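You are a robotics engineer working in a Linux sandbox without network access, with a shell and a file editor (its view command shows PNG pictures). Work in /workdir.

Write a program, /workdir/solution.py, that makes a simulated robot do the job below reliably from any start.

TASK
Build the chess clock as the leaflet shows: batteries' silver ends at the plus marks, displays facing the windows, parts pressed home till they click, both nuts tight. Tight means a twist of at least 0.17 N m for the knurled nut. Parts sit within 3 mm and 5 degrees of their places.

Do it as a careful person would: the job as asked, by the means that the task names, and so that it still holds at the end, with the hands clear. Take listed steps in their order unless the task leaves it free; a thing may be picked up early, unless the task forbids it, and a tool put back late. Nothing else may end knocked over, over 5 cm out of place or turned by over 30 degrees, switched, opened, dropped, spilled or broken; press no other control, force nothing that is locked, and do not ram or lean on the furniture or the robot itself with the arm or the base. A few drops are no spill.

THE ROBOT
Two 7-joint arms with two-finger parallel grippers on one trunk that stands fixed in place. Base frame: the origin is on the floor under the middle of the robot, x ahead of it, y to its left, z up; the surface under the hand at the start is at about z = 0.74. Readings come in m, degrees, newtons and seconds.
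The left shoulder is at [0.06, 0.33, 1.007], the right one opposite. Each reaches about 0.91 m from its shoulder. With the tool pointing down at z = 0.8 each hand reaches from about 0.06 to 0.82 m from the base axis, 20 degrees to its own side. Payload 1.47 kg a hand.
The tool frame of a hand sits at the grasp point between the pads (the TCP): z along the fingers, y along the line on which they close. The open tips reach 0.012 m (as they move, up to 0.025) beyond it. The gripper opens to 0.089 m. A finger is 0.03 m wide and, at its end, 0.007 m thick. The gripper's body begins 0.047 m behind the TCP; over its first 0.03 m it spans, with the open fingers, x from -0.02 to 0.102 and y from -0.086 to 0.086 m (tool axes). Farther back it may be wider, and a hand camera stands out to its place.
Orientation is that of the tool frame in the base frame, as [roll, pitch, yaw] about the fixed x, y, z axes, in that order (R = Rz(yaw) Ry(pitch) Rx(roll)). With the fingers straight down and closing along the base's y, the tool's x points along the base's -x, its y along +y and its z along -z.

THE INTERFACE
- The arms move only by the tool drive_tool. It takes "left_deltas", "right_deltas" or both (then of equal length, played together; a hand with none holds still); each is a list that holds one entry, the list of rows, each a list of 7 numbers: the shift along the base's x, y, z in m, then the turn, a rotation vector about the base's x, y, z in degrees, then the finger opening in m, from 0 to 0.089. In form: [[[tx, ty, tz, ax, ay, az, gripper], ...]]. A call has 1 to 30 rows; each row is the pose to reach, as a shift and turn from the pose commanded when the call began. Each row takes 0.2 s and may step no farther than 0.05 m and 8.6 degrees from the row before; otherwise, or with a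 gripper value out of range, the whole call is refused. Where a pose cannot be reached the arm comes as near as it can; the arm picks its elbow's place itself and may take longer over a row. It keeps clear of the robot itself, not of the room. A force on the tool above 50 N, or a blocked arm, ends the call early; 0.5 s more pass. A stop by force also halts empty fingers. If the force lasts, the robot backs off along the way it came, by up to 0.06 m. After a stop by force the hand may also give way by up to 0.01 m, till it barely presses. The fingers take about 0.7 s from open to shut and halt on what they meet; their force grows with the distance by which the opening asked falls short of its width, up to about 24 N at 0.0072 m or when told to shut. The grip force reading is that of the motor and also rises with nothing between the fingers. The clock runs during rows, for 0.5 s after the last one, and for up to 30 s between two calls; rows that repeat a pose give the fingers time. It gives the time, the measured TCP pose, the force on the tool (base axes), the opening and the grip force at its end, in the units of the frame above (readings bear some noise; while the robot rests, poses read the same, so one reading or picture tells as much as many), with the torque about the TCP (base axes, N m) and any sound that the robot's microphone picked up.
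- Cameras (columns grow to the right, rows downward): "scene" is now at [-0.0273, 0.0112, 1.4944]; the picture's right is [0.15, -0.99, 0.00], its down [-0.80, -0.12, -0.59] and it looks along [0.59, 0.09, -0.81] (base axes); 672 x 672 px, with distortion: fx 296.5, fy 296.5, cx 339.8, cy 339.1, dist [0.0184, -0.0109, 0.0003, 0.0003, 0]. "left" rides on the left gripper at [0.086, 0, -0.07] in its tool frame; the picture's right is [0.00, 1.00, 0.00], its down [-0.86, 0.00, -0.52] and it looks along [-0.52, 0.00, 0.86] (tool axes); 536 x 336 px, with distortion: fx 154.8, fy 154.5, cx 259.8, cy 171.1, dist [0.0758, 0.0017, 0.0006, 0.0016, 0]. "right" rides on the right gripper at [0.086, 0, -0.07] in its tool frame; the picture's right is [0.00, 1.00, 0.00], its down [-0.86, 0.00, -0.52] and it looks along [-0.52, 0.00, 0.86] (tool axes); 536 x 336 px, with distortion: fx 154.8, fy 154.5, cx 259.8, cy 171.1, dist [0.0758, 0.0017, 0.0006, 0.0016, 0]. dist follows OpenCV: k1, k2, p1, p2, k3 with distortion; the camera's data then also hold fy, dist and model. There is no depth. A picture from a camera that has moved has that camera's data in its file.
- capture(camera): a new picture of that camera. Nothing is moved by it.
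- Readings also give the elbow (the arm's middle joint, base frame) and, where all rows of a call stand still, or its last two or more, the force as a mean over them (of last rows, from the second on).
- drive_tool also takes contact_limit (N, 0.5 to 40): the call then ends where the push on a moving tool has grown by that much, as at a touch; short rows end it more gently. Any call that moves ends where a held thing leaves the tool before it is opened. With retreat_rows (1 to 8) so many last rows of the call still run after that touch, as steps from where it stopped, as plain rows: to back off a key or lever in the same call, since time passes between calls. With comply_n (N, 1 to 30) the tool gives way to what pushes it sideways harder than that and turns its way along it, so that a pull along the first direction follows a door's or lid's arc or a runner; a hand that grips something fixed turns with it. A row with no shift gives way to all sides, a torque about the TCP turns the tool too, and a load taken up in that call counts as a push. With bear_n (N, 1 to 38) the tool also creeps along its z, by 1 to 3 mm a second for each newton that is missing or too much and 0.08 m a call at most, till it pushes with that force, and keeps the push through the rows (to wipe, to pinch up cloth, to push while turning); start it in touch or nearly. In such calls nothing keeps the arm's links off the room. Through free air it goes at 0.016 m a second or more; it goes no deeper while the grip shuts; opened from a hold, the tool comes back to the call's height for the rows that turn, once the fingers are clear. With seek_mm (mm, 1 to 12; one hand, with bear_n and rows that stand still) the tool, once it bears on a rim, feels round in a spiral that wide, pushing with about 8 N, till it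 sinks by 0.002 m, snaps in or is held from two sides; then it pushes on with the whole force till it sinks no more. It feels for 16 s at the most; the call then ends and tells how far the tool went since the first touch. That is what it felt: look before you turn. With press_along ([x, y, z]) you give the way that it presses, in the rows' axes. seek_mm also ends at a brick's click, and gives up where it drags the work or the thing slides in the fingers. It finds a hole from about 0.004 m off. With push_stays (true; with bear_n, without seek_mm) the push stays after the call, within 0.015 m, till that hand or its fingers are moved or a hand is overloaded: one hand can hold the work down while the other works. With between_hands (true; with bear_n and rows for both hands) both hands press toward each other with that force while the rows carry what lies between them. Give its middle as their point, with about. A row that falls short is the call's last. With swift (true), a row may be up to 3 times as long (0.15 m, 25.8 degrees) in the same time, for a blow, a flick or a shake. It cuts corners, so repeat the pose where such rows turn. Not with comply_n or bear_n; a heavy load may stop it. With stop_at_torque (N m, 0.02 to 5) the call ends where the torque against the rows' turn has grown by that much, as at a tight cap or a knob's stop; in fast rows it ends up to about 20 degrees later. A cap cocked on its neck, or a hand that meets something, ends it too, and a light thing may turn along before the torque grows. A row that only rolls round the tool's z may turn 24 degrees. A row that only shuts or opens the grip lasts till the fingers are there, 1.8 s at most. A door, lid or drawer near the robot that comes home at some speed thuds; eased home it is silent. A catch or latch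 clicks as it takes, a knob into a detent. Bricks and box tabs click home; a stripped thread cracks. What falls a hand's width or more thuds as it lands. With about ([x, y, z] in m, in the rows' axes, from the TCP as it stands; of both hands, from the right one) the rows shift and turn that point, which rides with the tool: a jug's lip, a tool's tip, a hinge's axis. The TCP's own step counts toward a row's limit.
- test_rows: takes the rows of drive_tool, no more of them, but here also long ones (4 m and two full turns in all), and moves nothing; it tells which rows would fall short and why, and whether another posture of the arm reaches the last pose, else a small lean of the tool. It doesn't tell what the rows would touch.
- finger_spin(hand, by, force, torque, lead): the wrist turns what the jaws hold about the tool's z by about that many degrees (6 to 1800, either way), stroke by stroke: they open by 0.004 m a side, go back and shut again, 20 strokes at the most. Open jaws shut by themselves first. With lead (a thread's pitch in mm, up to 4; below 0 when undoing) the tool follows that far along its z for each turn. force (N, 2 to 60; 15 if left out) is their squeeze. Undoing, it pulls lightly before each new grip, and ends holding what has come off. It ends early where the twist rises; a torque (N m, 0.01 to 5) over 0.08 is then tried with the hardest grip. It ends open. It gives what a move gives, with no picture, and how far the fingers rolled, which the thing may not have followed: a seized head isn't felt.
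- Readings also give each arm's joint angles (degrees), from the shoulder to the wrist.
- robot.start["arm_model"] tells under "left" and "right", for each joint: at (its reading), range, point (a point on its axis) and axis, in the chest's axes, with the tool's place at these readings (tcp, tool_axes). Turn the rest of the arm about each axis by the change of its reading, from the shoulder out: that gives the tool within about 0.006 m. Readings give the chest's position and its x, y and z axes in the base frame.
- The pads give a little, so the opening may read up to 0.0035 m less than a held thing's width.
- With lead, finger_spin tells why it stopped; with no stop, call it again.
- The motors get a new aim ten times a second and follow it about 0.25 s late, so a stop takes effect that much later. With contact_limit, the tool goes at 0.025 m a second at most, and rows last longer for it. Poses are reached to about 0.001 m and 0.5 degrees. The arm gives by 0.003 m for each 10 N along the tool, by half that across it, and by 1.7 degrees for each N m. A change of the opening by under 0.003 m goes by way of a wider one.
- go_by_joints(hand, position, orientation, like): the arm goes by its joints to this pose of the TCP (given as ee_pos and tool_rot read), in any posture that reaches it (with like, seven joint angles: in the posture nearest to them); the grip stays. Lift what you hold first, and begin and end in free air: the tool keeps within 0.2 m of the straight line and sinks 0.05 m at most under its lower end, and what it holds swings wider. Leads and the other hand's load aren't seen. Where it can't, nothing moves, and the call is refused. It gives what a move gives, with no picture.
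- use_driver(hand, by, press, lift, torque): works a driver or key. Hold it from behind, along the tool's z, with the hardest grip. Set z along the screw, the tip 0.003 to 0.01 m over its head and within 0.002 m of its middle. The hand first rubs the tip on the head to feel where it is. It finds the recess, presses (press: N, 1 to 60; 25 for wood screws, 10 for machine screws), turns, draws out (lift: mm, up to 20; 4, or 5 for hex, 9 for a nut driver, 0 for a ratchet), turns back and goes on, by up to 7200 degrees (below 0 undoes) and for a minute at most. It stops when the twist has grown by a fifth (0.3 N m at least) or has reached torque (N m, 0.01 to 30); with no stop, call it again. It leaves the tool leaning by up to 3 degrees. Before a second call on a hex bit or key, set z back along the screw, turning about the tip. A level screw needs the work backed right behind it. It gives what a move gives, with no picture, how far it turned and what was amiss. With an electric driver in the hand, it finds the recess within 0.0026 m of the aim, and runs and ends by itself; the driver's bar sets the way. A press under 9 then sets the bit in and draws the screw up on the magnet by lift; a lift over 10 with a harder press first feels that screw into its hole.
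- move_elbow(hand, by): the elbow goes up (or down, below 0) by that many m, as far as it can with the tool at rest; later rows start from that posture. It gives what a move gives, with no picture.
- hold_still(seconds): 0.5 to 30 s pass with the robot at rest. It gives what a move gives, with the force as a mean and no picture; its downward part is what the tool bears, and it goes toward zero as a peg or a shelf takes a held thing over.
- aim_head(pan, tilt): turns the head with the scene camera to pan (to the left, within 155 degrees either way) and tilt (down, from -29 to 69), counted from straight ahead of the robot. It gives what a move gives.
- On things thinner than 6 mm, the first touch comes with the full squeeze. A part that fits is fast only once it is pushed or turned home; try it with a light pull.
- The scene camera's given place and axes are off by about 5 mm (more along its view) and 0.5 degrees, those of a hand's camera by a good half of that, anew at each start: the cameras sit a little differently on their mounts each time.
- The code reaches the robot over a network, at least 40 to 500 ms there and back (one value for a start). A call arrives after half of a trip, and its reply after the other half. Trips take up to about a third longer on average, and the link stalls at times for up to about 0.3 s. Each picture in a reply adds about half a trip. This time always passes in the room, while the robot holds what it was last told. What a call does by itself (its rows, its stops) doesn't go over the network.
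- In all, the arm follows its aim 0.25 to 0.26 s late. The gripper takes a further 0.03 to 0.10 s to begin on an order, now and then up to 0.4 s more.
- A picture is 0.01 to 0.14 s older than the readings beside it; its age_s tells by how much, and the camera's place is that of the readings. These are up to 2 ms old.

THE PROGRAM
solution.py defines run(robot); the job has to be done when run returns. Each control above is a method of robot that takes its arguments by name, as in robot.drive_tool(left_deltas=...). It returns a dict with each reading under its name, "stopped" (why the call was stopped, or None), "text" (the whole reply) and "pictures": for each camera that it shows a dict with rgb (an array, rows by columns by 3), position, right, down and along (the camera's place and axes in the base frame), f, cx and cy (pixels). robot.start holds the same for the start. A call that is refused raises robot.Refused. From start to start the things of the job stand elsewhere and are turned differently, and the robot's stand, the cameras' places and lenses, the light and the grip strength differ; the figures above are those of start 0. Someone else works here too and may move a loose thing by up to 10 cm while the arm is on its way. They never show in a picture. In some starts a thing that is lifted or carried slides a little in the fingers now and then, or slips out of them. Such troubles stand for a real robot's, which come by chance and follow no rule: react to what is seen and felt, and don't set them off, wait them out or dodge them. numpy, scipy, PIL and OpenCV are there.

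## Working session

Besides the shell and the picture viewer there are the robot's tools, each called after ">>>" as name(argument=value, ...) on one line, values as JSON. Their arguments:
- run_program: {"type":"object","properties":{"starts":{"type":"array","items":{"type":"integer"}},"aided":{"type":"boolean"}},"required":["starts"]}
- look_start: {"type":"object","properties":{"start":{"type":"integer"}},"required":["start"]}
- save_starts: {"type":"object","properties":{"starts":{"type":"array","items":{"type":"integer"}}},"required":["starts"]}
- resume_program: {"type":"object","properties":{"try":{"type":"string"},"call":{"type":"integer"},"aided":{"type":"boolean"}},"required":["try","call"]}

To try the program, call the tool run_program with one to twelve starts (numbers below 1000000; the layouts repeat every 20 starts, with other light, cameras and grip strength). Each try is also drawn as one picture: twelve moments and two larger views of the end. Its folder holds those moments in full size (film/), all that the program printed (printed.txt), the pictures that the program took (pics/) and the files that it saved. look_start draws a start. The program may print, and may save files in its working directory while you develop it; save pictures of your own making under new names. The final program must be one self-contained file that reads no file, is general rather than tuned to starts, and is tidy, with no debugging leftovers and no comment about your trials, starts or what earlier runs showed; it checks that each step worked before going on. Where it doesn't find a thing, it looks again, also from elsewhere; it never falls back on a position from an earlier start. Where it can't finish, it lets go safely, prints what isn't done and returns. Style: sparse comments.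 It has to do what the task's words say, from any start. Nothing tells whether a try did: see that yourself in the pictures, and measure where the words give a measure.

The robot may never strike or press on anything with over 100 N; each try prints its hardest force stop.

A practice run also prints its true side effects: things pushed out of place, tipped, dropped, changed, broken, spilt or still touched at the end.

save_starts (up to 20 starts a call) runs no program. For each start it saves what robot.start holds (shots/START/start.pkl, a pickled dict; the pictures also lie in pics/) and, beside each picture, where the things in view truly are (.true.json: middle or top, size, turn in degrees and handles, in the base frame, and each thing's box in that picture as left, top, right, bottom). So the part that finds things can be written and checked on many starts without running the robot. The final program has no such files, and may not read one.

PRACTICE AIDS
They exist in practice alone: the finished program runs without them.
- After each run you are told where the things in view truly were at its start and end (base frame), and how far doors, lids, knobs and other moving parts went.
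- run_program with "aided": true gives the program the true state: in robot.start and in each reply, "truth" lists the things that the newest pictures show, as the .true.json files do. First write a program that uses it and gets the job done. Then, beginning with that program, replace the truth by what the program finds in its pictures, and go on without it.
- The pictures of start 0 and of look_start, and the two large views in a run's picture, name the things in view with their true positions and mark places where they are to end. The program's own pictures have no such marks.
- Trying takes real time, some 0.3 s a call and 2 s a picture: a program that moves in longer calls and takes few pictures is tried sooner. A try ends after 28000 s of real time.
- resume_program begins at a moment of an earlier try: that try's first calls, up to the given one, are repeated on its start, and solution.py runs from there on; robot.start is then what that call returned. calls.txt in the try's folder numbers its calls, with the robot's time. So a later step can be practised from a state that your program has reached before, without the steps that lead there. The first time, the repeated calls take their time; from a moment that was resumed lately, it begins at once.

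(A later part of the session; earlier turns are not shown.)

```bash
cd /workdir && cat src/e_robot.py src/f_plan.py
```

```text
# ---------------------------------------------------------------- the robot

ARM_SPAN, WRIST_BACK, WRIST_ASIDE = 0.636, 0.247, 0.076


class Rig:
    """The robot and its latest readings."""

    def __init__(self, robot):
        self.robot, self.reading = robot, dict(robot.start)
        self.hands = [Hand(self, 'left', 1), Hand(self, 'right', -1)]

    def call(self, control, **arguments):
        reply = getattr(self.robot, control)(**arguments)
        self.reading.update(reply)
        return reply

    def look(self, camera, mount, bias=0.0):
        picture = self.call('capture', camera=camera)['pictures'][camera]
        picture = {**picture, 'position': np.add(picture['position'], bias)}
        return View(picture, mount, [(gripper(hand.read('width')), hand.pose) for hand in self.hands])


class Hand:
    """A posture is x, y, z, the camera's bearing from the shoulder's side, and the lean about x and y."""

    def __init__(self, rig, side, sign):
        self.rig, self.side, self.sign = rig, side, sign
        self.shoulder = np.add(rig.reading['chest position'], rig.reading['arm_model'][side]['point'][0])
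        self.mount, self.bias = np.zeros(6), np.zeros(3)
        self.aim, self.opening = self.pose, min(self.read('width'), 0.089)

    def read(self, name):
        return self.rig.reading[f'{self.side}_{name}']

    @property
    def pose(self):
        return pose(self.read('ee_pos') + self.bias, *self.read('tool_rot')[::-1])

    def look(self):
        return self.rig.look(self.side, self.mount, self.bias)

    def azimuth(self, at):
        return np.degrees(np.arctan2(at[1] - self.shoulder[1], at[0] - self.shoulder[0]))

    def posture(self, T):
        lean = unit(np.cross(-UP, T[:3, 2])) * tilt_of(T @ DOWN)
        yaw = yaw_of(turned(T, -np.radians(lean)) @ DOWN)
        return np.array([*T[:3, 3], (yaw - self.azimuth(T[:3, 3])) % 360, *lean[:2]])

    def posed(self, posture):
        return turned(pose(posture[:3], posture[3] + self.azimuth(posture)) @ DOWN, np.radians([*posture[4:], 0]))

    def radial(self, azimuth, radius, z, lean=0.0):
        """The pose with a straight wrist and the fingers leaning outward."""
        return pose([*self.shoulder[:2], z], azimuth) @ pose([radius, 0, 0], 180, lean) @ DOWN

    def reaches(self, T):
        flange = T[:3, 3] - WRIST_BACK * T[:3, 2] - self.shoulder
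        along = flange @ T[:3, 2]
        span = np.hypot(along, norm(flange - along * T[:3, 2]) - WRIST_ASIDE)
        return 0.15 < span < ARM_SPAN and 25 < self.posture(T)[3] < 335

    def drive(self, poses, opening=None, **options):
        """Plays the poses as rows; tells whether they ran to their end."""
        self.opening = self.opening if opening is None else opening
        rows = [[*(T[:3, 3] - self.aim[:3, 3]), *np.degrees(rotvec_of(T @ inv(self.aim))), self.opening]
                for T in poses]
        reply = self.rig.call('drive_tool', **{f'{self.side}_deltas': [np.array(rows).tolist()]}, **options)
        miss = inv(poses[-1]) @ self.pose
        arrived = not reply['stopped'] and norm(miss[:3, 3]) < 0.008 and norm(rotvec_of(miss)) < 0.04
        self.aim = poses[-1] if arrived and 'bear_n' not in options else self.pose
        return arrived

    def path(self, waypoints, step):
        here, poses = self.posture(self.aim), []
        by_joint = 180 + self.sign * self.read('joint angles')[6]
        here[3] = by_joint + wrap(here[3] - by_joint)
        for there in map(self.posture, waypoints):
            count = int(norm(there[:3] - here[:3]) / step) + 1
            while True:
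                leg = [self.posed(p) for p in np.linspace(here, there, count + 1)]
                if all(norm(rotvec_of(b @ inv(a))) < np.radians(7.9) for a, b in zip(leg, leg[1:])):
                    break
                count += 1 + count // 8
            here, poses = there, poses + leg[1:]
        return poses

    def go(self, *waypoints, opening=None, step=0.035):
        poses = self.path(waypoints, step) + [waypoints[-1]] * 2
        for begin in range(0, len(poses), 22):
            if not self.drive(poses[begin:begin + 22], opening):
                raise Trouble(f'the {self.side} hand did not arrive: {self.rig.reading["stopped"] or "out of reach"}')

    def travel(self, goal, height, opening=None):
        """Goes up to that height, across and down again."""
        up, over = (shift(z=max(0, height - T[2, 3])) @ T for T in (self.aim, goal))
        if opening is not None and self.aim[2, 3] < height - 0.01:
            self.go(up)
        self.go(up, over, goal, opening=opening)

    def grip(self, opening):
        self.drive([self.aim] * 2, opening)


# ---------------------------------------------------------------- choosing how to hold a part

HULL = np.array([[117, 18, -58], [117, -18, -58], [-62, 25, -80], [-62, -25, -80], [0, 68, -45], [0, -68, -45]]) * MM
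RELEASE = 0.004


@dataclass
class Grasp:
    cost: float
    hand: Hand = None
    tool: np.ndarray = None     # the tool's pose in the part's frame while it grips
    held: np.ndarray = None     # the part's pose in the tool's frame once it is lifted
    opening: float = 0


def equivalents(symmetry):
    return [pose(yaw=yaw) for yaw in range(0, 360, symmetry or 15)]


def holding(kind, offset, lean):
    """The tool's pose in the part's frame; leaning fingers hold it near their lower corner."""
    aside, slope = 7 * np.sign(lean), np.radians(abs(lean))
    bite = min(kind.bite, (kind.pinch - kind.floor - 8 * np.sin(slope)) / np.cos(slope))
    back = tip_reach(kind.width * MM) - bite * MM
    return pose([offset * MM, 0, kind.pinch * MM], pitch=lean) @ shift(-aside * MM, 0, back) @ DOWN


class Planner:
    def __init__(self, table, thing):
        self.table, self.kind = table, thing.kind
        self.points = np.concatenate([carry(T, shape.points) for shape, T in table.bodies(thing)])

    def cost(self, hand, T, opening, rise):
        """How awkward it is to come down to this pose from that far above."""
        if not (hand.reaches(T) and hand.reaches(shift(z=rise) @ T)):
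            return np.inf
        gap = gripper(opening).distance(carry(inv(T), self.points))
        hull = carry(T, HULL)
        hull = hull[:, None, :2] - self.table.walls[:, :2] - [0.3, 0] * (hull[:, None, 2:] - self.table.z)
        beyond = hull[..., 0][np.abs(hull[..., 1]) < 0.02].max(initial=-1)
        return (max(0, 1 - gap / 0.008) ** 2 * 3 + max(0, -gap) * 5000 + max(0, beyond + 0.02) * 150
                + ((hand.posture(T)[3] - 180) / 150) ** 4 / 2)

    def placing(self, hand, held, seats):
        """The cost and pose of the best of these equally good seats."""
        opening, rise = self.kind.width * MM + RELEASE, 0.09
        return min(((self.cost(hand, seat @ inv(held), opening, rise), seat) for seat in seats), key=first)

    def picking(self, hand, source, tool):
        """A part that is barely in reach is gripped askew; it settles between the pads as it lifts."""
        options = [Grasp(np.inf)]
        for turn in equivalents(self.kind.symmetry):
            for askew in (0, 3, -3, 6, -6, 9, -9):
                gripping = turn @ turned(tool, [np.radians(askew), 0, 0], UP * self.kind.pinch * MM)
                for play in (0.016, 0.008):
                    opening = self.kind.width * MM + play
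                    cost = self.cost(hand, source @ gripping, opening, 0.1) + abs(askew) / 2 + 0.008 / play
                    options.append(Grasp(cost, hand, gripping, inv(tool), opening))
                if np.isfinite(options[-1].cost):
                    break
        return min(options, key=lambda grasp: grasp.cost)

    def best(self, hands, source, seats, leans=(0, 8, -8, 16, -16, 26, -26, 36, -36)):
        best = Grasp(np.inf)
        turns = equivalents(180 if self.kind.symmetry == 360 else 360)
        for lean, hand, offset, turn in product(leans, hands, self.kind.offsets, turns):
            tool = turn @ holding(self.kind, offset, lean)
            cost = abs(lean) / 6 + abs(offset) / 30
            if cost < best.cost:
                cost += self.placing(hand, inv(tool), seats)[0]
            if cost < best.cost:
                grasp = self.picking(hand, source, tool)
                grasp.cost += cost + norm(source[:3, 3] - hand.shoulder)
                best = min(best, grasp, key=lambda g: g.cost)
        return best
```

```bash
cd /workdir && cat src/g_job.py src/z_debug.py; cat tl.py ex/shows.py ex/replay.py
```

```text
# ---------------------------------------------------------------- the job

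# The leaflet's steps: part, seat on the board in mm, and turn.
STEPS = [('buzzer', (0, 24, 12), 0), ('timer', (0, -14, 12.4), 90),
         ('battery', (27.5, 42, 12), -90), ('battery', (27.5, -42, 12), -90),
         ('display', (-30, 44, 12), -90), ('display', (-30, -44, 12), -90),
         ('long panel', (39, 0, 10), 90), ('window panel', (-39, 0, 10), 90),
         ('short panel', (0, 86, 10), 0), ('short panel', (0, -86, 10), 0),
         ('top panel', (0, 0, 60), -90), ('nut', (40, 87, 65), 0), ('nut', (40, -87, 65), 0),
         ('white button', (0, 52, 66), 0), ('black button', (0, -52, 66), 0),
         ('yellow button', (30, 0, 66), 0), ('red button', (-30, 0, 66), 0)]
CLEAR = 0.105


class Job:
    def __init__(self, robot):
        self.rig, self.table = Rig(robot), Table()
        self.hands, self.board = self.rig.hands, self.table.board
        self.head_mount = np.zeros(6)
        self.board_views = []

    # ------------------------------------------------------------ moving about

    def load(self, hand):
        return next((thing for thing in self.table.things if thing.carrier is hand), None)

    def park(self, hand):
        rest = hand.radial(45 * hand.sign, 0.36, self.table.z + 0.26)
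        if norm((hand.aim - rest)[:3, 3]) > 0.02:
            hand.travel(rest, self.table.z + 0.2)

    def bring(self, hand, goal, opening=None):
        """Takes the hand over everything on the table to the goal, with the other hand out of the way."""
        self.park(self.other(hand))
        load = self.load(hand)
        hang = 0.025 if load is None else max(0.025, hand.pose[2, 3] - carry(load.pose, load.shape.corners)[:, 2].min())
        hand.travel(goal, self.table.z + CLEAR + hang, opening)

    def other(self, hand):
        return self.hands[hand is self.hands[0]]

    # ------------------------------------------------------------ looking

    def overview(self):
        for hand in self.hands:
            self.park(hand)
        return self.rig.look('scene', self.head_mount)

    def find_large(self, wanted):
        for pan, tilt in ((0, 52), (20, 58), (-20, 58)):
            self.rig.call('aim_head', pan=pan, tilt=tilt)
            view = self.overview()
            self.table.search(view, [0.55, 0], 0.66, [t for t in wanted if t.place is None], close=False)
            if all(thing.place is not None for thing in wanted):
                return view
        raise Trouble('not found: ' + ', '.join(t.name for t in wanted if t.place is None))

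    def calibrate(self, hand):
        """Finds how the hand's camera sits on its mount from views of the board; gives the board's pose."""
        centre = self.board.pose[:3, 3] + 0.03 * UP
        outward = np.radians(4) * unit(np.cross(centre - hand.shoulder, UP))
        ring = [(50, -12, 0.06), (100, 18, -0.06), (155, -12, -0.06), (205, 18, 0.06), (260, -12, 0.06), (310, 10, -0.06)]
        views, poses = [], []
        for bearing, lean, aside in ring:
            T = pose(centre, hand.azimuth(centre) + bearing, lean) @ DOWN @ shift(-0.035, aside, -0.105)
            for _ in range(10):
                goal = shift(z=max(0, self.table.z + CLEAR + 0.02 - T[2, 3])) @ T
                T = turned(T, outward, centre)
                if hand.reaches(goal):
                    self.bring(hand, goal, 0.0)
                    view = hand.look()
                    guess = self.table.locate(view, self.board, [self.board.pose], 0.04)[1]
                    result = fit([(BOARD, SAME)], guess, [(view, SAME, [])], np.array([0.01, 0.01, 0.01, 0.5, 0.5, 10]),
                                 (6, 5, 4, 3, 2))
                    _log('  view', round(result.support, 2), result.count, _d(result.pose))  #dbg
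                    if result.support > 0.65:
                        views.append(view)
                        poses.append(result.pose)
                    break
        if len(views) < 4:
            raise Trouble(f'the {hand.side} camera does not make out the board')
        design = np.vstack([np.hstack([np.eye(3), -view.camera[:3, :3]]) for view in views])
        solution = np.linalg.lstsq(design, np.concatenate([T[:3, 3] for T in poses]), rcond=None)[0]
        hand.mount[:3] += solution[3:]
        result = fit([(BOARD, SAME)], pose(solution[:3], yaw_of(poses[0])), [(view, SAME, []) for view in views],
                     np.array([0.01, 0.01, 0.01, 0, 0, 10]), (4, 3, 2, 2, 2, 2), [hand.mount])
        _log('calibrated', hand.side, round(result.support, 2), _d(result.pose), _d(twist(hand.mount)))  #dbg
        self.board_views += [(view, result.pose) for view in views]
        return result.pose

    def prepare(self):
        self.find_large([self.board])
        coarse = self.board.pose
        self.board.place = self.calibrate(self.hands[0])
        self.table.z = self.board.pose[2, 3]
        second = self.hands[1]
        second.bias += (self.board.pose - self.calibrate(second))[:3, 3]
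        second.aim = shift(*second.bias) @ second.aim
        view = self.overview()
        self.head_mount[:3] += (self.board.pose - coarse)[:3, 3] @ view.camera[:3, :3]
        fit([(BOARD, SAME)], self.board.pose, [(view, SAME, [])], np.zeros(6), mounts=[self.head_mount])
        _log('head', _d(twist(self.head_mount)))  #dbg
        self.table.chart(self.find_large([t for t in self.table.missing() if t.large]))
        self.find_small(self.table.missing(), self.board.middle, 0.5)

    def look_over(self, spot, hand=None):
        hand = hand or min(self.hands, key=lambda h: norm(spot - h.shoulder) + 0.15 * norm(spot - h.aim[:3, 3]))
        radius = np.clip(norm((spot - hand.shoulder)[:2]), 0.32, 0.9)
        for lean in range(0, 41, 5):
            goal = hand.radial(hand.azimuth(spot), radius, self.table.z, lean) @ shift(-0.03, 0, -0.17)
            goal[2, 3] = max(goal[2, 3], self.table.z + CLEAR + 0.03)
            if hand.reaches(goal):
                break
        self.bring(hand, goal, 0.0)
        view = hand.look()
        self.table.update(view, spot, 0.12)
        return view

    def find_small(self, wanted, near, spread):
        """Looks at the table patch by patch, the likeliest first, until the wanted things are found."""
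        table = self.table
        promise = np.where(table.bare, 0.02, 1) * np.exp(-(norm(table.surface - near) / spread) ** 2) * (table.inland > 0.02)
        for _ in range(16):
            if all(thing.place is not None for thing in wanted):
                return
            for shape, T in table.bodies():
                local = carry(inv(T), table.surface)[:, :2]
                promise[((local > shape.low[:2] - 0.01) & (local < shape.high[:2] + 0.01)).all(1)] = 0
            spot = max(table.surface[table.inland > 0.04][::23], key=lambda s: promise @ (norm(table.surface - s) < 0.11))
            view = self.look_over(spot)
            _log('looked', spot[:2], 'missing', [t.name for t in table.missing()])  #dbg
            apart = norm(table.surface - spot)
            seen = view.sees(table.surface, table.bodies()) & view.inside(view.pixels(table.surface), 15)
            promise *= np.where(seen & (apart < 0.18), 0.05, np.where(apart < 0.11, 0.5, 1))

    def plus_side(self, y):
        """1 or -1: toward which end of the board's y this battery holder has its plus mark."""
        leads = []
        for view, T in self.board_views:
            ends = [view.brightness(carry(T, np.array([[13, y + 22 * side + arm, 10.3] for arm in (-3, 3)]) * MM), [(BOARD, T)])
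                    for side in SIDES]
            leads.append(ends[0] - ends[1])
        _log('plus', np.round(leads, 2))  #dbg
        return np.sign(np.nansum(leads))

    def orient_top(self, view, thing):
        """Tells from the corner holes which way round the top panel lies; False if the view doesn't show it."""
        sides = [view.brightness(carry(thing.pose, np.array([[x, 40 * side, 5.1] for x in (-87, 87)]) * MM),
                                 self.table.bodies(thing)) for side in SIDES]
        _log('corner holes', np.round(sides, 2))  #dbg
        if sides[1] < 0.7 * sides[0]:
            thing.place = thing.place @ pose(yaw=180)
        return min(sides) < 0.7 * max(sides)

    # ------------------------------------------------------------ handling

    def seats(self, thing, seat):
        return [self.board.pose @ seat @ turn for turn in equivalents(thing.kind.symmetry)]

    def pick(self, thing, grasp):
        hand = grasp.hand
        self.bring(hand, shift(z=0.06) @ thing.pose @ grasp.tool, grasp.opening)
        before = thing.middle
        self.table.update(hand.look(), before, 0.07)
        if thing.pose is None or norm(thing.middle - before) > 0.012:
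            raise Trouble(f'the {thing.name} has been moved')
        source = thing.pose
        goal = source @ grasp.tool
        hand.go(shift(z=0.025) @ goal, step=0.015)
        if not hand.drive(hand.path([goal], 0.005) + [goal], contact_limit=5):
            raise Trouble(f'the fingers met something beside the {thing.name}')
        hand.grip(0.0)
        slip = (inv(hand.pose) @ goal)[:3, 3]
        thing.put(hand, shift(slip[0], 0, slip[2]) @ grasp.held)
        _log('gripped', thing.name, hand.read('width'), slip / MM, hand.read('ft_force'))  #dbg
        hand.go(shift(z=0.02) @ hand.aim, shift(z=0.085) @ hand.aim, step=0.012)
        self.check_hold(hand, hand.look())

    def check_hold(self, hand, view):
        thing = self.load(hand)
        result = fit([(thing.shape, SAME)], thing.place, [(view, hand.pose, self.table.bodies(thing))],
                     np.array([0.002, 0.0003, 0.0002, 0.1, 0.3, 0.3]), (3, 2, 2))
        _log('hold', thing.name, round(result.support, 2), result.count, (result.pose - thing.place)[:3, 3] / MM, np.degrees(rotvec_of(result.pose @ inv(thing.place))))  #dbg
        _show(view, [(thing.shape, hand.pose @ result.pose)], self.table.bodies(thing), 'hold')  #dbg
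        if result.support > 0.6 and result.count > 20:
            thing.place = result.pose

    def present(self, hand):
        """Shows the held part to the other hand's camera, to measure from the side how it is held."""
        thing, watcher = self.load(hand), self.other(hand)
        stage = np.array([0.42, -0.1 * hand.sign, self.table.z + 0.265])
        hand.travel(shift(*stage + [0, 0.16 * hand.sign, 0.02]) @ pose(yaw=180) @ DOWN, self.table.z + 0.2)
        post = stage - [0, (0.014 + 0.4 * thing.shape.radius * thing.large) * hand.sign, 0.072]
        watcher.travel(pose(post, -90 * hand.sign, 80) @ DOWN, post[2])
        shots, mount = [], watcher.mount.copy()
        for swing in (0, 30, 60) if thing.shape.radius < 0.02 else (0, 20):
            T = pose(stage, 180 + swing * hand.sign) @ DOWN
            part = T @ thing.place
            T = turned(T, unit(np.cross(part[:3, 2], UP)) * np.radians(tilt_of(part)))
            hand.go(shift(*stage - carry(T @ thing.place, thing.shape.middle)) @ T)
            shots.append((self.rig.look(watcher.side, mount, watcher.bias), hand.pose, []))
        results = []
        for yaw in range(0, 90, 15) if thing.name == 'buzzer' else (0,):
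            mount[:] = watcher.mount
            results.append(fit([(thing.shape, SAME)], thing.place @ pose(yaw=yaw), shots,
                               np.array([0.003, 0.0002, 0.003, 0.5, 5, 20 if thing.name == 'buzzer' else 0.5]), (6, 4, 3, 2, 2), [mount]))
            r = results[-1]; _log('  shown', round(r.support, 3), r.count, _d(inv(thing.place) @ r.pose), _d(twist(mount - watcher.mount)))  #dbg
        best = max(results, key=lambda r: r.support)
        for v, F, _ in shots: _show(v, [(thing.shape, F @ best.pose)], [], 'shown')  #dbg
        thing.place = thing.place @ pose(yaw=yaw_of(inv(thing.place) @ best.pose))
        hand.go(shift(y=0.12 * hand.sign) @ hand.aim)
        self.park(watcher)

    def insert(self, hand, seat):
        thing = self.load(hand)
        depth = thing.kind.depth * MM
        turns = equivalents(90 if thing.name == 'buzzer' else thing.kind.symmetry)
        seat = inv(self.board.pose) @ Planner(self.table, thing).placing(hand, thing.place, [self.board.pose @ seat @ t for t in turns])[1]

        def above(height):
            return shift(z=height) @ self.board.pose @ seat @ inv(thing.place)

        def error():
            return inv(self.board.pose) @ thing.pose @ inv(seat @ shift(*-seat[:3, 3] @ seat[:3, :3])) - shift(*seat[:3, 3]) + SAME

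        self.bring(hand, above(max(depth + 0.02, 0.085 - seat[2, 3])))
        view = hand.look()
        self.table.track(view, self.board)
        self.check_hold(hand, view)
        hand.go(above(depth + 0.003), step=0.012)
        view = hand.look()
        self.table.track(view, self.board)
        self.check_hold(hand, view)
        _log('hover', _d(error()))  #dbg
        hand.aim = hand.pose
        goal = above(-0.001)
        hand.drive([above(depth + 0.002)] * 2 + list(np.linspace(above(depth + 0.001), goal, int(depth / 0.003) + 3)), contact_limit=3)
        _log('touch', _d(error()))  #dbg
        if error()[2, 3] > depth - 0.002:
            hand.drive([hand.aim] * 3, bear_n=8 if thing.name == 'nut' else 12, seek_mm=2, press_along=[0, 0, -1])
            _log('seek', _d(error()))  #dbg
        if thing.name == 'nut':
            for _ in range(4):
                reply = self.rig.call('finger_spin', hand=hand.side, by=1500, lead=1.0, torque=0.22)
                hand.aim = hand.pose
                _log('spin', _d(error()))  #dbg
                if error()[2, 3] < 0.0007:
                    break
        else:
            hand.drive([hand.aim] * 8, bear_n=15, press_along=[0, 0, -1])
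            _log('press', _d(error()))  #dbg
        hand.look()
        hand.grip(thing.kind.width * MM + RELEASE)
        thing.put(self.board, seat)
        hand.go(shift(z=0.015) @ hand.aim, shift(z=0.08) @ hand.aim, step=0.015)
        self.table.track(hand.look(), self.board)

    def free_spots(self, thing):
        table = self.table
        points = np.concatenate([carry(T, shape.points[::9]) for shape, T in table.bodies(thing)] + [table.surface[~table.bare]])
        spots = table.surface[table.inland > thing.shape.radius + 0.03][::3]
        room = np.array([norm(points[:, :2] - spot[:2]).min() for spot in spots]) - thing.shape.radius
        far = np.max([norm(spots - hand.shoulder) for hand in self.hands], 0)
        return spots[np.argsort(np.maximum(far, 0.68) - 4 * np.minimum(room, 0.04))]

    def relay(self, thing):
        """Sets a part down where both hands reach it well."""
        spot = self.free_spots(thing)[0]
        planner = Planner(self.table, thing)
        seats = [pose(spot, yaw) for yaw in range(0, 360, 30)]
        grasp = planner.best(self.hands, thing.pose, seats)
        _log('relay', spot, grasp.cost)  #dbg
        hand = grasp.hand
        self.pick(thing, grasp)
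        goal = planner.placing(hand, thing.place, seats)[1] @ inv(thing.place)
        self.bring(hand, shift(z=0.012) @ goal)
        hand.drive(hand.path([shift(z=-0.001) @ goal], 0.002), contact_limit=2.5)
        hand.grip(grasp.opening)
        thing.put(None, pose([*thing.pose[:2, 3], self.table.z], yaw_of(thing.pose)))
        hand.go(shift(z=0.06) @ hand.aim, step=0.015)

    def fit_part(self, name, seat):
        thing = next(t for t in self.table.things if t.name == name and t.carrier is not self.board)
        if thing.pose is None:
            self.find_small([thing], self.board.middle, 0.5)
        if name == 'top panel':
            self.orient_top(self.look_over(thing.middle), thing)
        for _ in range(2):
            leans = dict(leans=(0,)) if name == 'nut' else {}
            grasp = Planner(self.table, thing).best(self.hands, thing.pose, self.seats(thing, seat), **leans)
            _log('PLAN', name, round(grasp.cost, 2), grasp.hand and (grasp.hand.side, grasp.opening, grasp.hand.posture(thing.pose @ grasp.tool), _d(grasp.held)))  #dbg
            if grasp.cost < 30:
                break
            self.relay(thing)
        self.pick(thing, grasp)
        if name == 'buzzer':
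            self.present(grasp.hand)
        self.insert(grasp.hand, seat)

    def build(self):
        self.prepare()
        for name, at, yaw in STEPS:
            if name == 'battery':
                yaw = 90 * self.plus_side(at[1])
            for _ in range(2):
                try:
                    self.fit_part(name, pose(np.array(at) * MM, yaw))
                    break
                except Trouble as trouble:
                    print('TROUBLE', trouble)
                    for hand in self.hands:
                        if self.load(hand):
                            self.load(hand).put(None, None)
        self.overview()


def run(robot):
    Job(robot).build()


import pickle as _pickle  #dbg
class _Recorder:  #dbg
    def __init__(self, robot):  #dbg
        self._r, self.start, self.Refused, self.n = robot, robot.start, robot.Refused, 0  #dbg
        self._f = open('record.pkl', 'wb'); self._dump('start', {}, robot.start)  #dbg
    def _dump(self, name, args, o):  #dbg
        o = dict(o); o['pictures'] = {c: {k: v for k, v in p.items() if k != 'rgb'} for c, p in o.get('pictures', {}).items()}  #dbg
        _pickle.dump((name, args, o), self._f); self._f.flush()  #dbg
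    def __getattr__(self, name):  #dbg
        def f(**a):  #dbg
            o = getattr(self._r, name)(**a); self._dump(name, a, o); self.n += 1; _N[0] = self.n  #dbg
            extra = [l for l in o['text'].split('\n') if l.split(':')[0] not in self.start and 'joints allow' not in l and 'mean' not in l[:40] and l.strip()]  #dbg
            opt = {k: (round(v, 2) if isinstance(v, float) else v) for k, v in a.items() if 'deltas' not in k and k != 'press_along'}  #dbg
            if name != 'capture' and (extra or opt):  #dbg
                s = a.get('hand') or ('left' if 'left_deltas' in a else 'right')  #dbg
                print(f'   [{self.n}] {name[:6]} {s[0]} {opt} F{o[s + "_ft_force"]} w{o[s + "_width"]}', ' | '.join(extra)[:420])  #dbg
            return o  #dbg
        return f  #dbg
_N = [0]  #dbg
def _log(*a): print(f'[{_N[0]}]', *a)  #dbg
def _d(T): return ' '.join(f'{v:.2f}' for v in [*(T[:3, 3] / MM), *np.degrees(rotvec_of(T))])  #dbg
def _show(view, bodies, others, tag):  #dbg
    nm = {id(k.shape): n for n, k in KINDS.items()}; B = lambda l: [(nm[id(s)], T) for s, T in l]  #dbg
    if _SAVE: _pickle.dump((_N[0], view._n, tag, view.given, view.mount, view._rob, B(bodies), B(others)), _SAVE[0]); _SAVE[0].flush()  #dbg
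_SAVE = []  #dbg
_look = Rig.look  #dbg
def _look2(self, *a):  #dbg
    v = _look(self, *a); v._n = _N[0]; v._rob = [(h.read('width'), h.pose) for h in self.hands]; return v  #dbg
Rig.look = _look2  #dbg
_run = run  #dbg
def run(robot):  #dbg
    import contextlib, traceback; _SAVE.append(open('shows.pkl', 'wb'))  #dbg
    np.set_printoptions(precision=4, suppress=True, linewidth=200)  #dbg
    with open('log.txt', 'w', buffering=1) as f, contextlib.redirect_stdout(f):  #dbg
        try: _run(_Recorder(robot))  #dbg
        except Exception: print(traceback.format_exc())  #dbg
    print(''.join(open('log.txt').readlines()[-2:])[-300:])  #dbg
import pickle,json,cv2,numpy as np,glob,os
def ray(p,u,v):
    K=np.array([[p['f'],0,p['cx']],[0,p['fy'],p['cy']],[0,0,1.]])
    xy=cv2.undistortPointsIter(np.array([[[u,v]]],float),K,np.array(p['dist'],float),None,None,(3,50,1e-9))[0,0]
    d=xy[0]*np.array(p['right'])+xy[1]*np.array(p['down'])+np.array(p['along'])
    return d/np.linalg.norm(d)
def atz(p,u,v,z):
    d=ray(p,u,v);o=np.array(p['position']);return o+d*(z-o[2])/d[2]
def tri(obs):
    A=np.zeros((3,3));b=np.zeros(3)
    for p,u,v in obs:
        d=ray(p,u,v);M=np.eye(3)-np.outer(d,d);A+=M;b+=M@np.array(p['position'])
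    return np.linalg.solve(A,b)
def proj(p,P):
    P=np.asarray(P,float)-np.array(p['position'])
    z=P@np.array(p['along']);x=P@np.array(p['right'])/z;y=P@np.array(p['down'])/z
    k1,k2,p1,p2,k3=p['dist'];r2=x*x+y*y;k=1+k1*r2+k2*r2*r2
    return np.stack([(x*k+2*p1*x*y+p2*(r2+2*x*x))*p['f']+p['cx'],(y*k+p1*(r2+2*y*y)+2*p2*x*y)*p['fy']+p['cy']],-1)
def load(f):
    f=f.replace('.png','');p=json.load(open(f+'.json'));p['rgb']=cv2.imread(f+'.png')[:,:,::-1].copy()
    for k in ('position','right','down','along','dist'):p[k]=np.array(p[k],float)
    return p
def start(s): return pickle.load(open(f'/workdir/shots/{s}/start.pkl','rb'))
def warp(p,o,ex,ey,w,h,res):
    I,J=np.meshgrid(np.arange(int(h/res))*res,np.arange(int(w/res))*res,indexing='ij')
    uv=proj(p,np.array(o)+J[...,None]*np.array(ex)+I[...,None]*np.array(ey)).astype('f')
    return cv2.remap(p['rgb'],uv[...,0],uv[...,1],cv2.INTER_CUBIC)
def save(n,im): cv2.imwrite('/workdir/v/'+n+'.png',im[:,:,::-1] if im.ndim==3 else im)
def grid(ims,n):
    h=max(i.shape[0] for i in ims);w=max(i.shape[1] for i in ims)
    ims=[np.pad(i,((0,h-i.shape[0]),(0,w-i.shape[1]),(0,0))) for i in ims]
    ims=ims+[np.zeros_like(ims[0])]*(-len(ims)%n)
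    return np.vstack([np.hstack(ims[k:k+n]) for k in range(0,len(ims),n)])
def record(d):
    """list of (name,args,reply) with rgb restored"""
    out=[];f=open(d+'/record.pkl','rb')
    try:
        while True: out.append(pickle.load(f))
    except EOFError: pass
    for c in('left','right','scene'):
        fs=sorted(glob.glob(f'{d}/pics/*_{c}.png'),key=lambda s:int(os.path.basename(s).split('_')[0]))
        ps=[o['pictures'][c] for n,a,o in out if c in o['pictures']]
        if len(fs)!=len(ps): print('PIC COUNT',c,len(fs),len(ps))
        for p,x in zip(ps,fs): p['rgb']=cv2.imread(x)[:,:,::-1].copy()
    return out
def src(*names):
    return ''.join(open(f).read() for f in sorted(glob.glob('/workdir/src/*.py')) if not names or os.path.basename(f)[0] in names[0])
def overlay(G,view,bodies,others=(),k=3,crop=True,pad=14,reach=2):
    pts,g,off,w=G['find_edges'](view,bodies,others,reach)
    im=cv2.resize(np.clip(view.image*(150/view.grey),0,255),None,fx=k,fy=k,interpolation=cv2.INTER_CUBIC)
    im=(255*(np.clip(im,0,255)/255)**.75).astype(np.uint8)
    uv=view.pixels(pts) if len(pts) else np.zeros((0,2))
    for (u,v),o,ww in zip(uv,off,w):
        c=(0,255,0) if abs(o)<.8 and ww>.15 else (255,0,255)
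        cv2.circle(im,(int(round((u+.5)*k-.5)),int(round((v+.5)*k-.5))),0 if k<5 else 1,c,-1)
    if crop:
        uv=view.pixels(np.concatenate([G['carry'](T,s.corners) for s,T in bodies]))
        lo=np.clip(uv.min(0)-pad,0,np.array(view.image.shape[1::-1])-10).astype(int)*k;hi=np.maximum(uv.max(0)+pad,10).astype(int)*k
        im=im[lo[1]:hi[1],lo[0]:hi[0]]
    return im
def views(G,rec,cam,mount):
    out=[];o=dict(rec[0][2])
    for n,a,o1 in rec[1:]:
        o.update(o1)
        if cam in o['pictures']:
            rob=[(G['gripper'](o[h+'_width']),G['pose'](o[h+'_ee_pos'],*o[h+'_tool_rot'][::-1])) for h in('left','right')]
            out.append(G['View'](o['pictures'][cam],mount,rob))
    return out
"""python3 ex/shows.py RUNDIR tagregex from to [cols] [size]: overlays saved by _show"""
import sys,re,pickle;sys.path[:0]=['/workdir']
import tl,cv2,numpy as np
def shows(d,cur=False):
    G={'__name__':'__main__'};exec(tl.src() if cur else open(d+'/solution.py').read(),G);rec=tl.record(d);f=open(d+'/shows.pkl','rb');out=[]
    B=lambda l:[(G['KINDS'][n].shape,T) for n,T in l]
    try:
        while True:
            n,vn,tag,given,mount,rob,b,o=pickle.load(f)
            v=G['View'](list(rec[vn][2]['pictures'].values())[0],mount,[(G['gripper'](w),T) for w,T in rob]);v.given=given
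            out.append((n,tag,v,B(b),B(o),[x[0] for x in b]))
    except EOFError:pass
    return G,out
if __name__=='__main__':
    a=sys.argv;ims=[];S=int(a[6]) if len(a)>6 else 380
    for d in a[1].split(','):
      G,out=shows(d)
      for n,tag,v,b,o,names in out:
        if re.search(a[2],tag+':'+names[0]) and int(a[3])<=n<=int(a[4]):
            sz=max(tl.overlay(G,v,b,o,k=1).shape[:2]);im=tl.overlay(G,v,b,o,k=max(2,min(8,S//sz)))
            if max(im.shape)>S:im=cv2.resize(im,None,fx=S/max(im.shape),fy=S/max(im.shape),interpolation=cv2.INTER_AREA)
            im=im.copy();cv2.putText(im,f'{n} {tag}',(2,14),0,.5,(255,255,0),1);ims.append(im)
    tl.save('a',tl.grid(ims,int(a[5]) if len(a)>5 else 4))
"""python3 ex/replay.py RUNDIR [-s] [-u N] [-v tag:from:to ...] : replays a recorded try; -s uses current src"""
import sys,os;sys.path[:0]=['/workdir']
import tl,cv2,numpy as np
class End(BaseException):pass
class Fake:
    class Refused(Exception):pass
    def __init__(s,rec,G,until):s.rec=rec;s.start=rec[0][2];s.i=0;s.G=G;s.until=until
    def __getattr__(s,n):
        def f(**a):
            s.i+=1
            if s.i>=len(s.rec) or s.i>s.until:raise End()
            if s.rec[s.i][0]!=n:print('DIVERGED at',s.i,n,s.rec[s.i][0]);raise End()
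            s.G['_N'][0]=s.i;return s.rec[s.i][2]
        return f
def replay(d,cur=False,until=1e9,show=None,quiet=False,patch=None):
    G={'__name__':'__main__'};exec(compile(tl.src() if cur else open(d+'/solution.py').read(),'solution','exec'),G)
    np.set_printoptions(precision=4,suppress=True,linewidth=200)
    if show:G['_show']=lambda *a:show(G,*a)
    if quiet:G['_log']=lambda *a:0
    if patch:patch(G)
    job=G['Job'](Fake(tl.record(d),G,until))
    try:job.build()
    except End:pass
    return G,job
```

```bash
cd /workdir && ls keep/010/010_start0 keep/010/010_start0/film; ls keep/010/010_start0/pics | wc -l; ./lg keep/010/010_start15 | head -120
```

```text
keep/010/010_start0:
calls.txt
film
film.png
log.txt
pics
printed.txt
record.pkl
shows.pkl
solution.py

keep/010/010_start0/film:
00_0s.png
01_24s.png
02_57s.png
03_87s.png
04_113s.png
05_154s.png
06_187s.png
07_244s.png
08_309s.png
09_397s.png
10_493s.png
11_601s.png
172
 [1] aim_he r {'pan': 0, 'tilt': 52} F[-0.1, 0.7, -0.1] w0.0888 
[19] calibrated left 0.9 485.02 -50.53 739.99 0.00 0.00 0.04 3.63 -0.84 -2.23 -0.10 -0.16 0.37
[33] calibrated right 0.88 485.54 -50.92 739.16 0.00 0.00 -0.11 -0.27 -2.27 2.32 -0.10 0.01 -0.05
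[36] head -0.33 0.15 5.92 -0.16 -0.04 0.32
 [37] aim_he r {'pan': 0, 'tilt': 52} F[0.0, 0.5, -0.4] w0.0 
[54] PLAN buzzer 2.76 ('right', 0.031, array([ 0.613 , -0.4292, 0.7725, 220.1686, -0. , 0. ]), '0.00 0.00 32.48 -0.00 -180.00 -0.00')
 [59] r {'cl': 5} F[-0.3, 0.4, 0.0] w0.0308 
[60] gripped buzzer 0.0153 [ 0.0283 -0.1558 -0.4416] [-1.0, -0.4, 0.8]
[62] hold buzzer 0.56 80 [-0.0511 0.2763 0.0113] [0.0025 0.0064 0.0011]
[71] shown 0.685 54 -1.14 0.04 -0.30 0.04 2.34 -5.86 0.50 0.40 1.83 0.11 0.22 -0.38
[71] shown 0.643 56 -0.72 -0.16 -0.47 -0.67 0.77 47.09 0.39 0.68 1.18 0.11 0.22 -0.34
[71] shown 0.754 57 -1.14 -0.11 -0.39 0.03 1.53 56.65 0.23 0.53 1.49 0.11 0.22 -0.35
[71] shown 0.738 61 -0.61 -0.04 -0.39 0.29 0.84 58.06 0.55 0.62 1.42 0.11 0.22 -0.36
[71] shown 0.673 55 -0.47 -0.01 -0.38 0.29 0.41 59.94 0.59 0.65 1.40 0.11 0.22 -0.36
[71] shown 0.623 53 -0.99 0.00 -0.32 1.41 2.01 68.37 0.49 0.58 1.61 0.10 0.22 -0.37
[76] hold buzzer 0.73 52 [0.1151 0.2273 0.0104] [0.0022 0.0114 0. ]
[78] hold buzzer 0.59 39 [-0.6298 0.2224 -0.004 ] [ 0.0019 -0.0045 0.0023]
[78] hover 0.59 -0.82 7.69 -0.05 0.08 -0.16
 [79] r {'cl': 3} F[-2.4, -0.8, 1.7] w0.0149 ST5 touch
[79] touch -0.80 0.56 6.39 0.09 0.05 0.04
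 [80] r {'bear_n': 12, 'seek_mm': 2} F[-0.7, -0.4, 1.5] w0.0149 went: [-0.0007, 0.0007, -0.0037] | heard: snap | ST3 sank =meas
[80] seek -0.39 2.50 0.49 0.70 -0.51 0.04
 [81] r {'bear_n': 15} F[-6.5, -3.7, 16.0] w0.0149 
[81] press -0.32 2.54 0.39 0.78 -0.46 -0.06
[85] PLAN timer 5.8 ('right', 0.032, array([ 0.3722, -0.1027, 0.7743, 226.241 , 15.8556, -2.1448]), '-9.48 0.00 33.02 0.00 164.00 0.00')
 [89] r {'cl': 5} F[-0.9, -0.3, 2.0] w0.0315 ST7 touch
TROUBLE the fingers met something beside the timer
[89] PLAN timer 5.8 ('right', 0.032, array([ 0.3724, -0.103 , 0.7743, 226.9201, 15.8781, -1.9714]), '-9.48 0.00 33.02 0.00 164.00 0.00')
 [94] r {'cl': 5} F[0.1, -0.8, 0.7] w0.0315 
[95] gripped timer 0.0162 [ 0.465 -0.5187 -1.0296] [0.9, 0.9, -0.4]
[97] hold timer 0.51 154 [0.1019 0.1764 0.0438] [0.0024 0.0597 0.0048]
[99] hold timer 0.5 143 [-0.0804 0.2554 0.0048] [0.0031 0.0046 0.0043]
[101] hold timer 0.66 151 [-0.4515 0.2143 -0.0132] [ 0.0023 -0.0195 0.0057]
[101] hover -0.13 0.15 8.59 -0.12 0.00 -0.08
 [102] r {'cl': 3} F[0.2, -0.2, -1.3] w0.0162 ST5 touch
[102] touch 0.47 0.16 6.29 -0.12 0.00 -0.08
 [103] r {'bear_n': 12, 'seek_mm': 2} F[0.6, 0.7, -1.0] w0.0162 went: [-0.0001, -0.0004, -0.0031] | heard: snap | ST3 sank =meas
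[103] seek 0.32 0.29 1.19 0.28 -0.09 -0.01
 [104] r {'bear_n': 15} F[-6.1, -2.3, 14.5] w0.0162 
[104] press 0.47 0.39 0.89 0.28 0.00 -0.08
[108] plus [ 0.38 -0.04 nan 0.14 0.06 -0.08 nan 0.06 -0. 0.1 0.08 0.02]
[108] PLAN battery 7.36 ('right', 0.03, array([ 0.3263, -0.0023, 0.7704, 78.2565, -12.4071, -10.1027]), '-8.93 -0.00 29.09 -178.25 0.00 -25.05')
 [113] r {'cl': 5} F[-0.1, 0.1, 0.1] w0.0296 ST7 touch
TROUBLE the fingers met something beside the battery
[113] PLAN battery 7.36 ('right', 0.03, array([ 0.326 , -0.0025, 0.7704, 78.265 , -12.4029, -10.1079]), '-8.93 -0.00 29.09 -178.25 0.00 -25.05')
 [118] r {'cl': 5} F[0.1, -0.3, -0.4] w0.0296 
[119] gripped battery 0.0142 [ 0.0036 -0.973 -0.3026] [0.5, 0.5, 0.3]
[121] hold battery 0.49 114 [-0.7655 0.1225 0.046 ] [-0.0014 0.0607 0.0445]
[124] hold battery 0.63 107 [-2.4617 0.1147 -0.0155] [-0.0011 0.0132 0.0335]
[126] hold battery 0.82 84 [-0.1484 0.1522 -0.0084] [-0.0003 -0.0196 0.0103]
[126] hover 0.01 -1.23 14.89 0.29 0.11 -0.27
 [127] r {'cl': 3} F[-0.8, -3.1, -0.6] w0.0142 ST8 touch
[127] touch 0.88 -0.24 4.82 -0.31 0.20 0.26
 [128] r {'bear_n': 15} F[-7.9, -6.8, 14.8] w0.0142 
[128] press 0.57 0.02 0.21 -0.01 0.20 0.26
[132] plus [ nan -0.41 -0.35 -0.22 -0.3 nan -0.62 -0.26 nan -0.18 -0.12 -0.39]
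[132] PLAN battery 7.41 ('left', 0.03, array([ 0.5354, 0.3793, 0.7704, 283.487 , 15.0912, 5.3157]), '-8.93 -0.00 29.09 -178.25 0.00 -25.05')
TROUBLE the right hand did not arrive: out of reach
[133] PLAN battery 7.41 ('left', 0.03, array([ 0.5354, 0.3793, 0.7704, 283.487 , 15.0912, 5.3157]), '-8.93 -0.00 29.09 -178.25 0.00 -25.05')
 [138] l {'cl': 5} F[0.5, -0.5, 0.9] w0.0299 
[139] gripped battery 0.014 [ 1.5418 -1.1087 0.1104] [0.5, -0.1, -0.4]
[141] hold battery 0.71 119 [-0.549 0.1087 0.0509] [ 0.0015 0.0458 -0.0461]
[144] hold battery 0.68 118 [ 0.7894 -0.0582 0.0102] [-0.001 -0.0153 0.0307]
[146] hold battery 0.69 112 [-0.1136 -0.0243 0.0271] [-0.0004 0.0261 0.0136]
[146] hover -0.46 -1.51 15.55 0.04 0.10 -0.31
 [147] l {'cl': 3} F[-0.2, -0.4, -0.6] w0.014 ST8 touch
[147] touch 0.66 0.38 5.55 0.04 0.10 -0.31
 [148] l {'bear_n': 15} F[-8.4, 6.4, 14.6] w0.014 heard: snap
[148] press 0.15 0.24 -0.35 0.14 0.10 -0.41
TROUBLE the left hand did not arrive: out of reach
[151] PLAN display 1.81 ('left', 0.023, array([ 0.3473, 0.0795, 0.7887, 132.8673, 0. , 0. ]), '0.00 -0.00 45.72 180.00 -0.00 -0.00')
 [156] l {'cl': 5} F[0.4, 0.7, -0.2] w0.0231 
[157] gripped display 0.0067 [ 1.7473 1.1565 -1.0129] [-0.5, -0.2, -0.7]
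[159] hold display 1.0 88 [-0.132 -0.0109 0.0266] [-0.0041 0.0175 -0.0009]
[161] hold display 0.96 68 [ 0.0721 -0.0017 0.0284] [0.0017 0.0157 0.0095]
[163] hold display 0.86 14 [-0.0152 0.0897 0.0064] [0.0023 0.0056 0.0405]
[163] hover 0.16 1.27 9.65 -0.23 -0.10 0.31
 [164] l {'cl': 3} F[-0.5, 0.0, -0.5] w0.0067 ST5 touch
[164] touch 0.28 -0.43 4.94 0.27 0.00 -0.19
 [165] l {'bear_n': 12, 'seek_mm': 2} F[-1.0, -0.2, -0.1] w0.0067 went: [-0.0003, 0.0006, -0.0047] | heard: snap | ST3 sank =meas
[165] seek 0.53 0.05 -0.25 -0.13 -0.20 -0.19
 [166] l {'bear_n': 15} F[-6.0, 5.6, 16.8] w0.0067 
[166] press 0.75 -0.14 -0.35 -0.13 -0.10 -0.19
TROUBLE the left hand did not arrive: out of reach
[169] PLAN display 2.68 ('left', 0.023, array([ 0.3444, 0.1658, 0.7887, 121.8408, 0. , 0. ]), '0.00 -0.00 45.72 180.00 -0.00 -0.00')
 [173] l {'cl': 5} F[0.5, -0.1, -0.5] w0.0232 
[174] gripped display 0.0074 [ 0.4608 -0.5392 0.2872] [-0.8, 0.8, 0.6]
[176] hold display 1.0 91 [-0.2688 -0.0627 0.0188] [ 0.0042 0.0121 -0.0223]
[178] hold display 0.85 40 [-0.0683 0.3367 0.0237] [0.0014 0.0133 0.1507]
TROUBLE the left hand did not arrive: out of reach
TROUBLE the left hand did not arrive: out of reach
TROUBLE the right hand did not arrive: out of reach
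[216] PLAN long panel 2.4 ('left', 0.02, array([ 0.5491, 0.1684, 0.8025, 126.9083, 0. , 0. ]), '-40.00 0.00 58.55 -0.00 -180.00 -0.00')
 [217] l {} F[0.6, 0.8, -0.1] w0.0199 heard: thud
 [220] l {'cl': 5} F[-0.4, -0.2, 0.0] w0.0199 
[221] gripped long panel 0.004 [-0.6573 0.8571 1.562 ] [-1.7, -1.1, -0.4]
[223] hold long panel 0.86 97 [0.0953 0.0658 0.0047] [ 0.0094 -0.0051 0.0693]
[225] hold long panel 0.82 106 [ 0.1852 -0.0639 0.0012] [ 0.0071 -0.0069 0.0264]
[227] hold long panel 0.71 85 [ 0.1072 -0.0351 0.0015] [ 0.0066 -0.0088 0.0738]
[227] hover 0.57 -0.47 54.09 0.02 0.08 -0.09
 [228] l {'cl': 3} F[-0.5, 0.3, 0.1] w0.004 ST12 touch
[228] touch 0.36 0.83 30.62 -0.08 0.08 -0.09
 [229] l {'bear_n': 15} F[-6.7, 4.2, 15.8] w0.004 
[229] press 1.27 -0.46 -0.18 -0.08 0.08 -0.09
TROUBLE the left hand did not arrive: out of reach
Traceback (most recent call last):
 File "solution.py", line 1220, in run
 try: _run(_Recorder(robot)) #dbg
 ~~~~^^^^^^^^^^^^^^^^^^
 File "solution.py", line 1183, in run
 Job(robot).build()
 ~~~~~~~~~~~~~~~~^^
 File "solution.py", line 1172, in build
 self.fit_part(name, pose(np.array(at) * MM, yaw))
 ~~~~~~~~~~~~~^^^^^^^^^^^^^^^^^^^^^^^^^^^^^^^^^^^^
 File "solution.py", line 1148, in fit_part
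 thing = next(t for t in self.table.things if t.name == name and t.carrier is not self.board)
StopIteration
```

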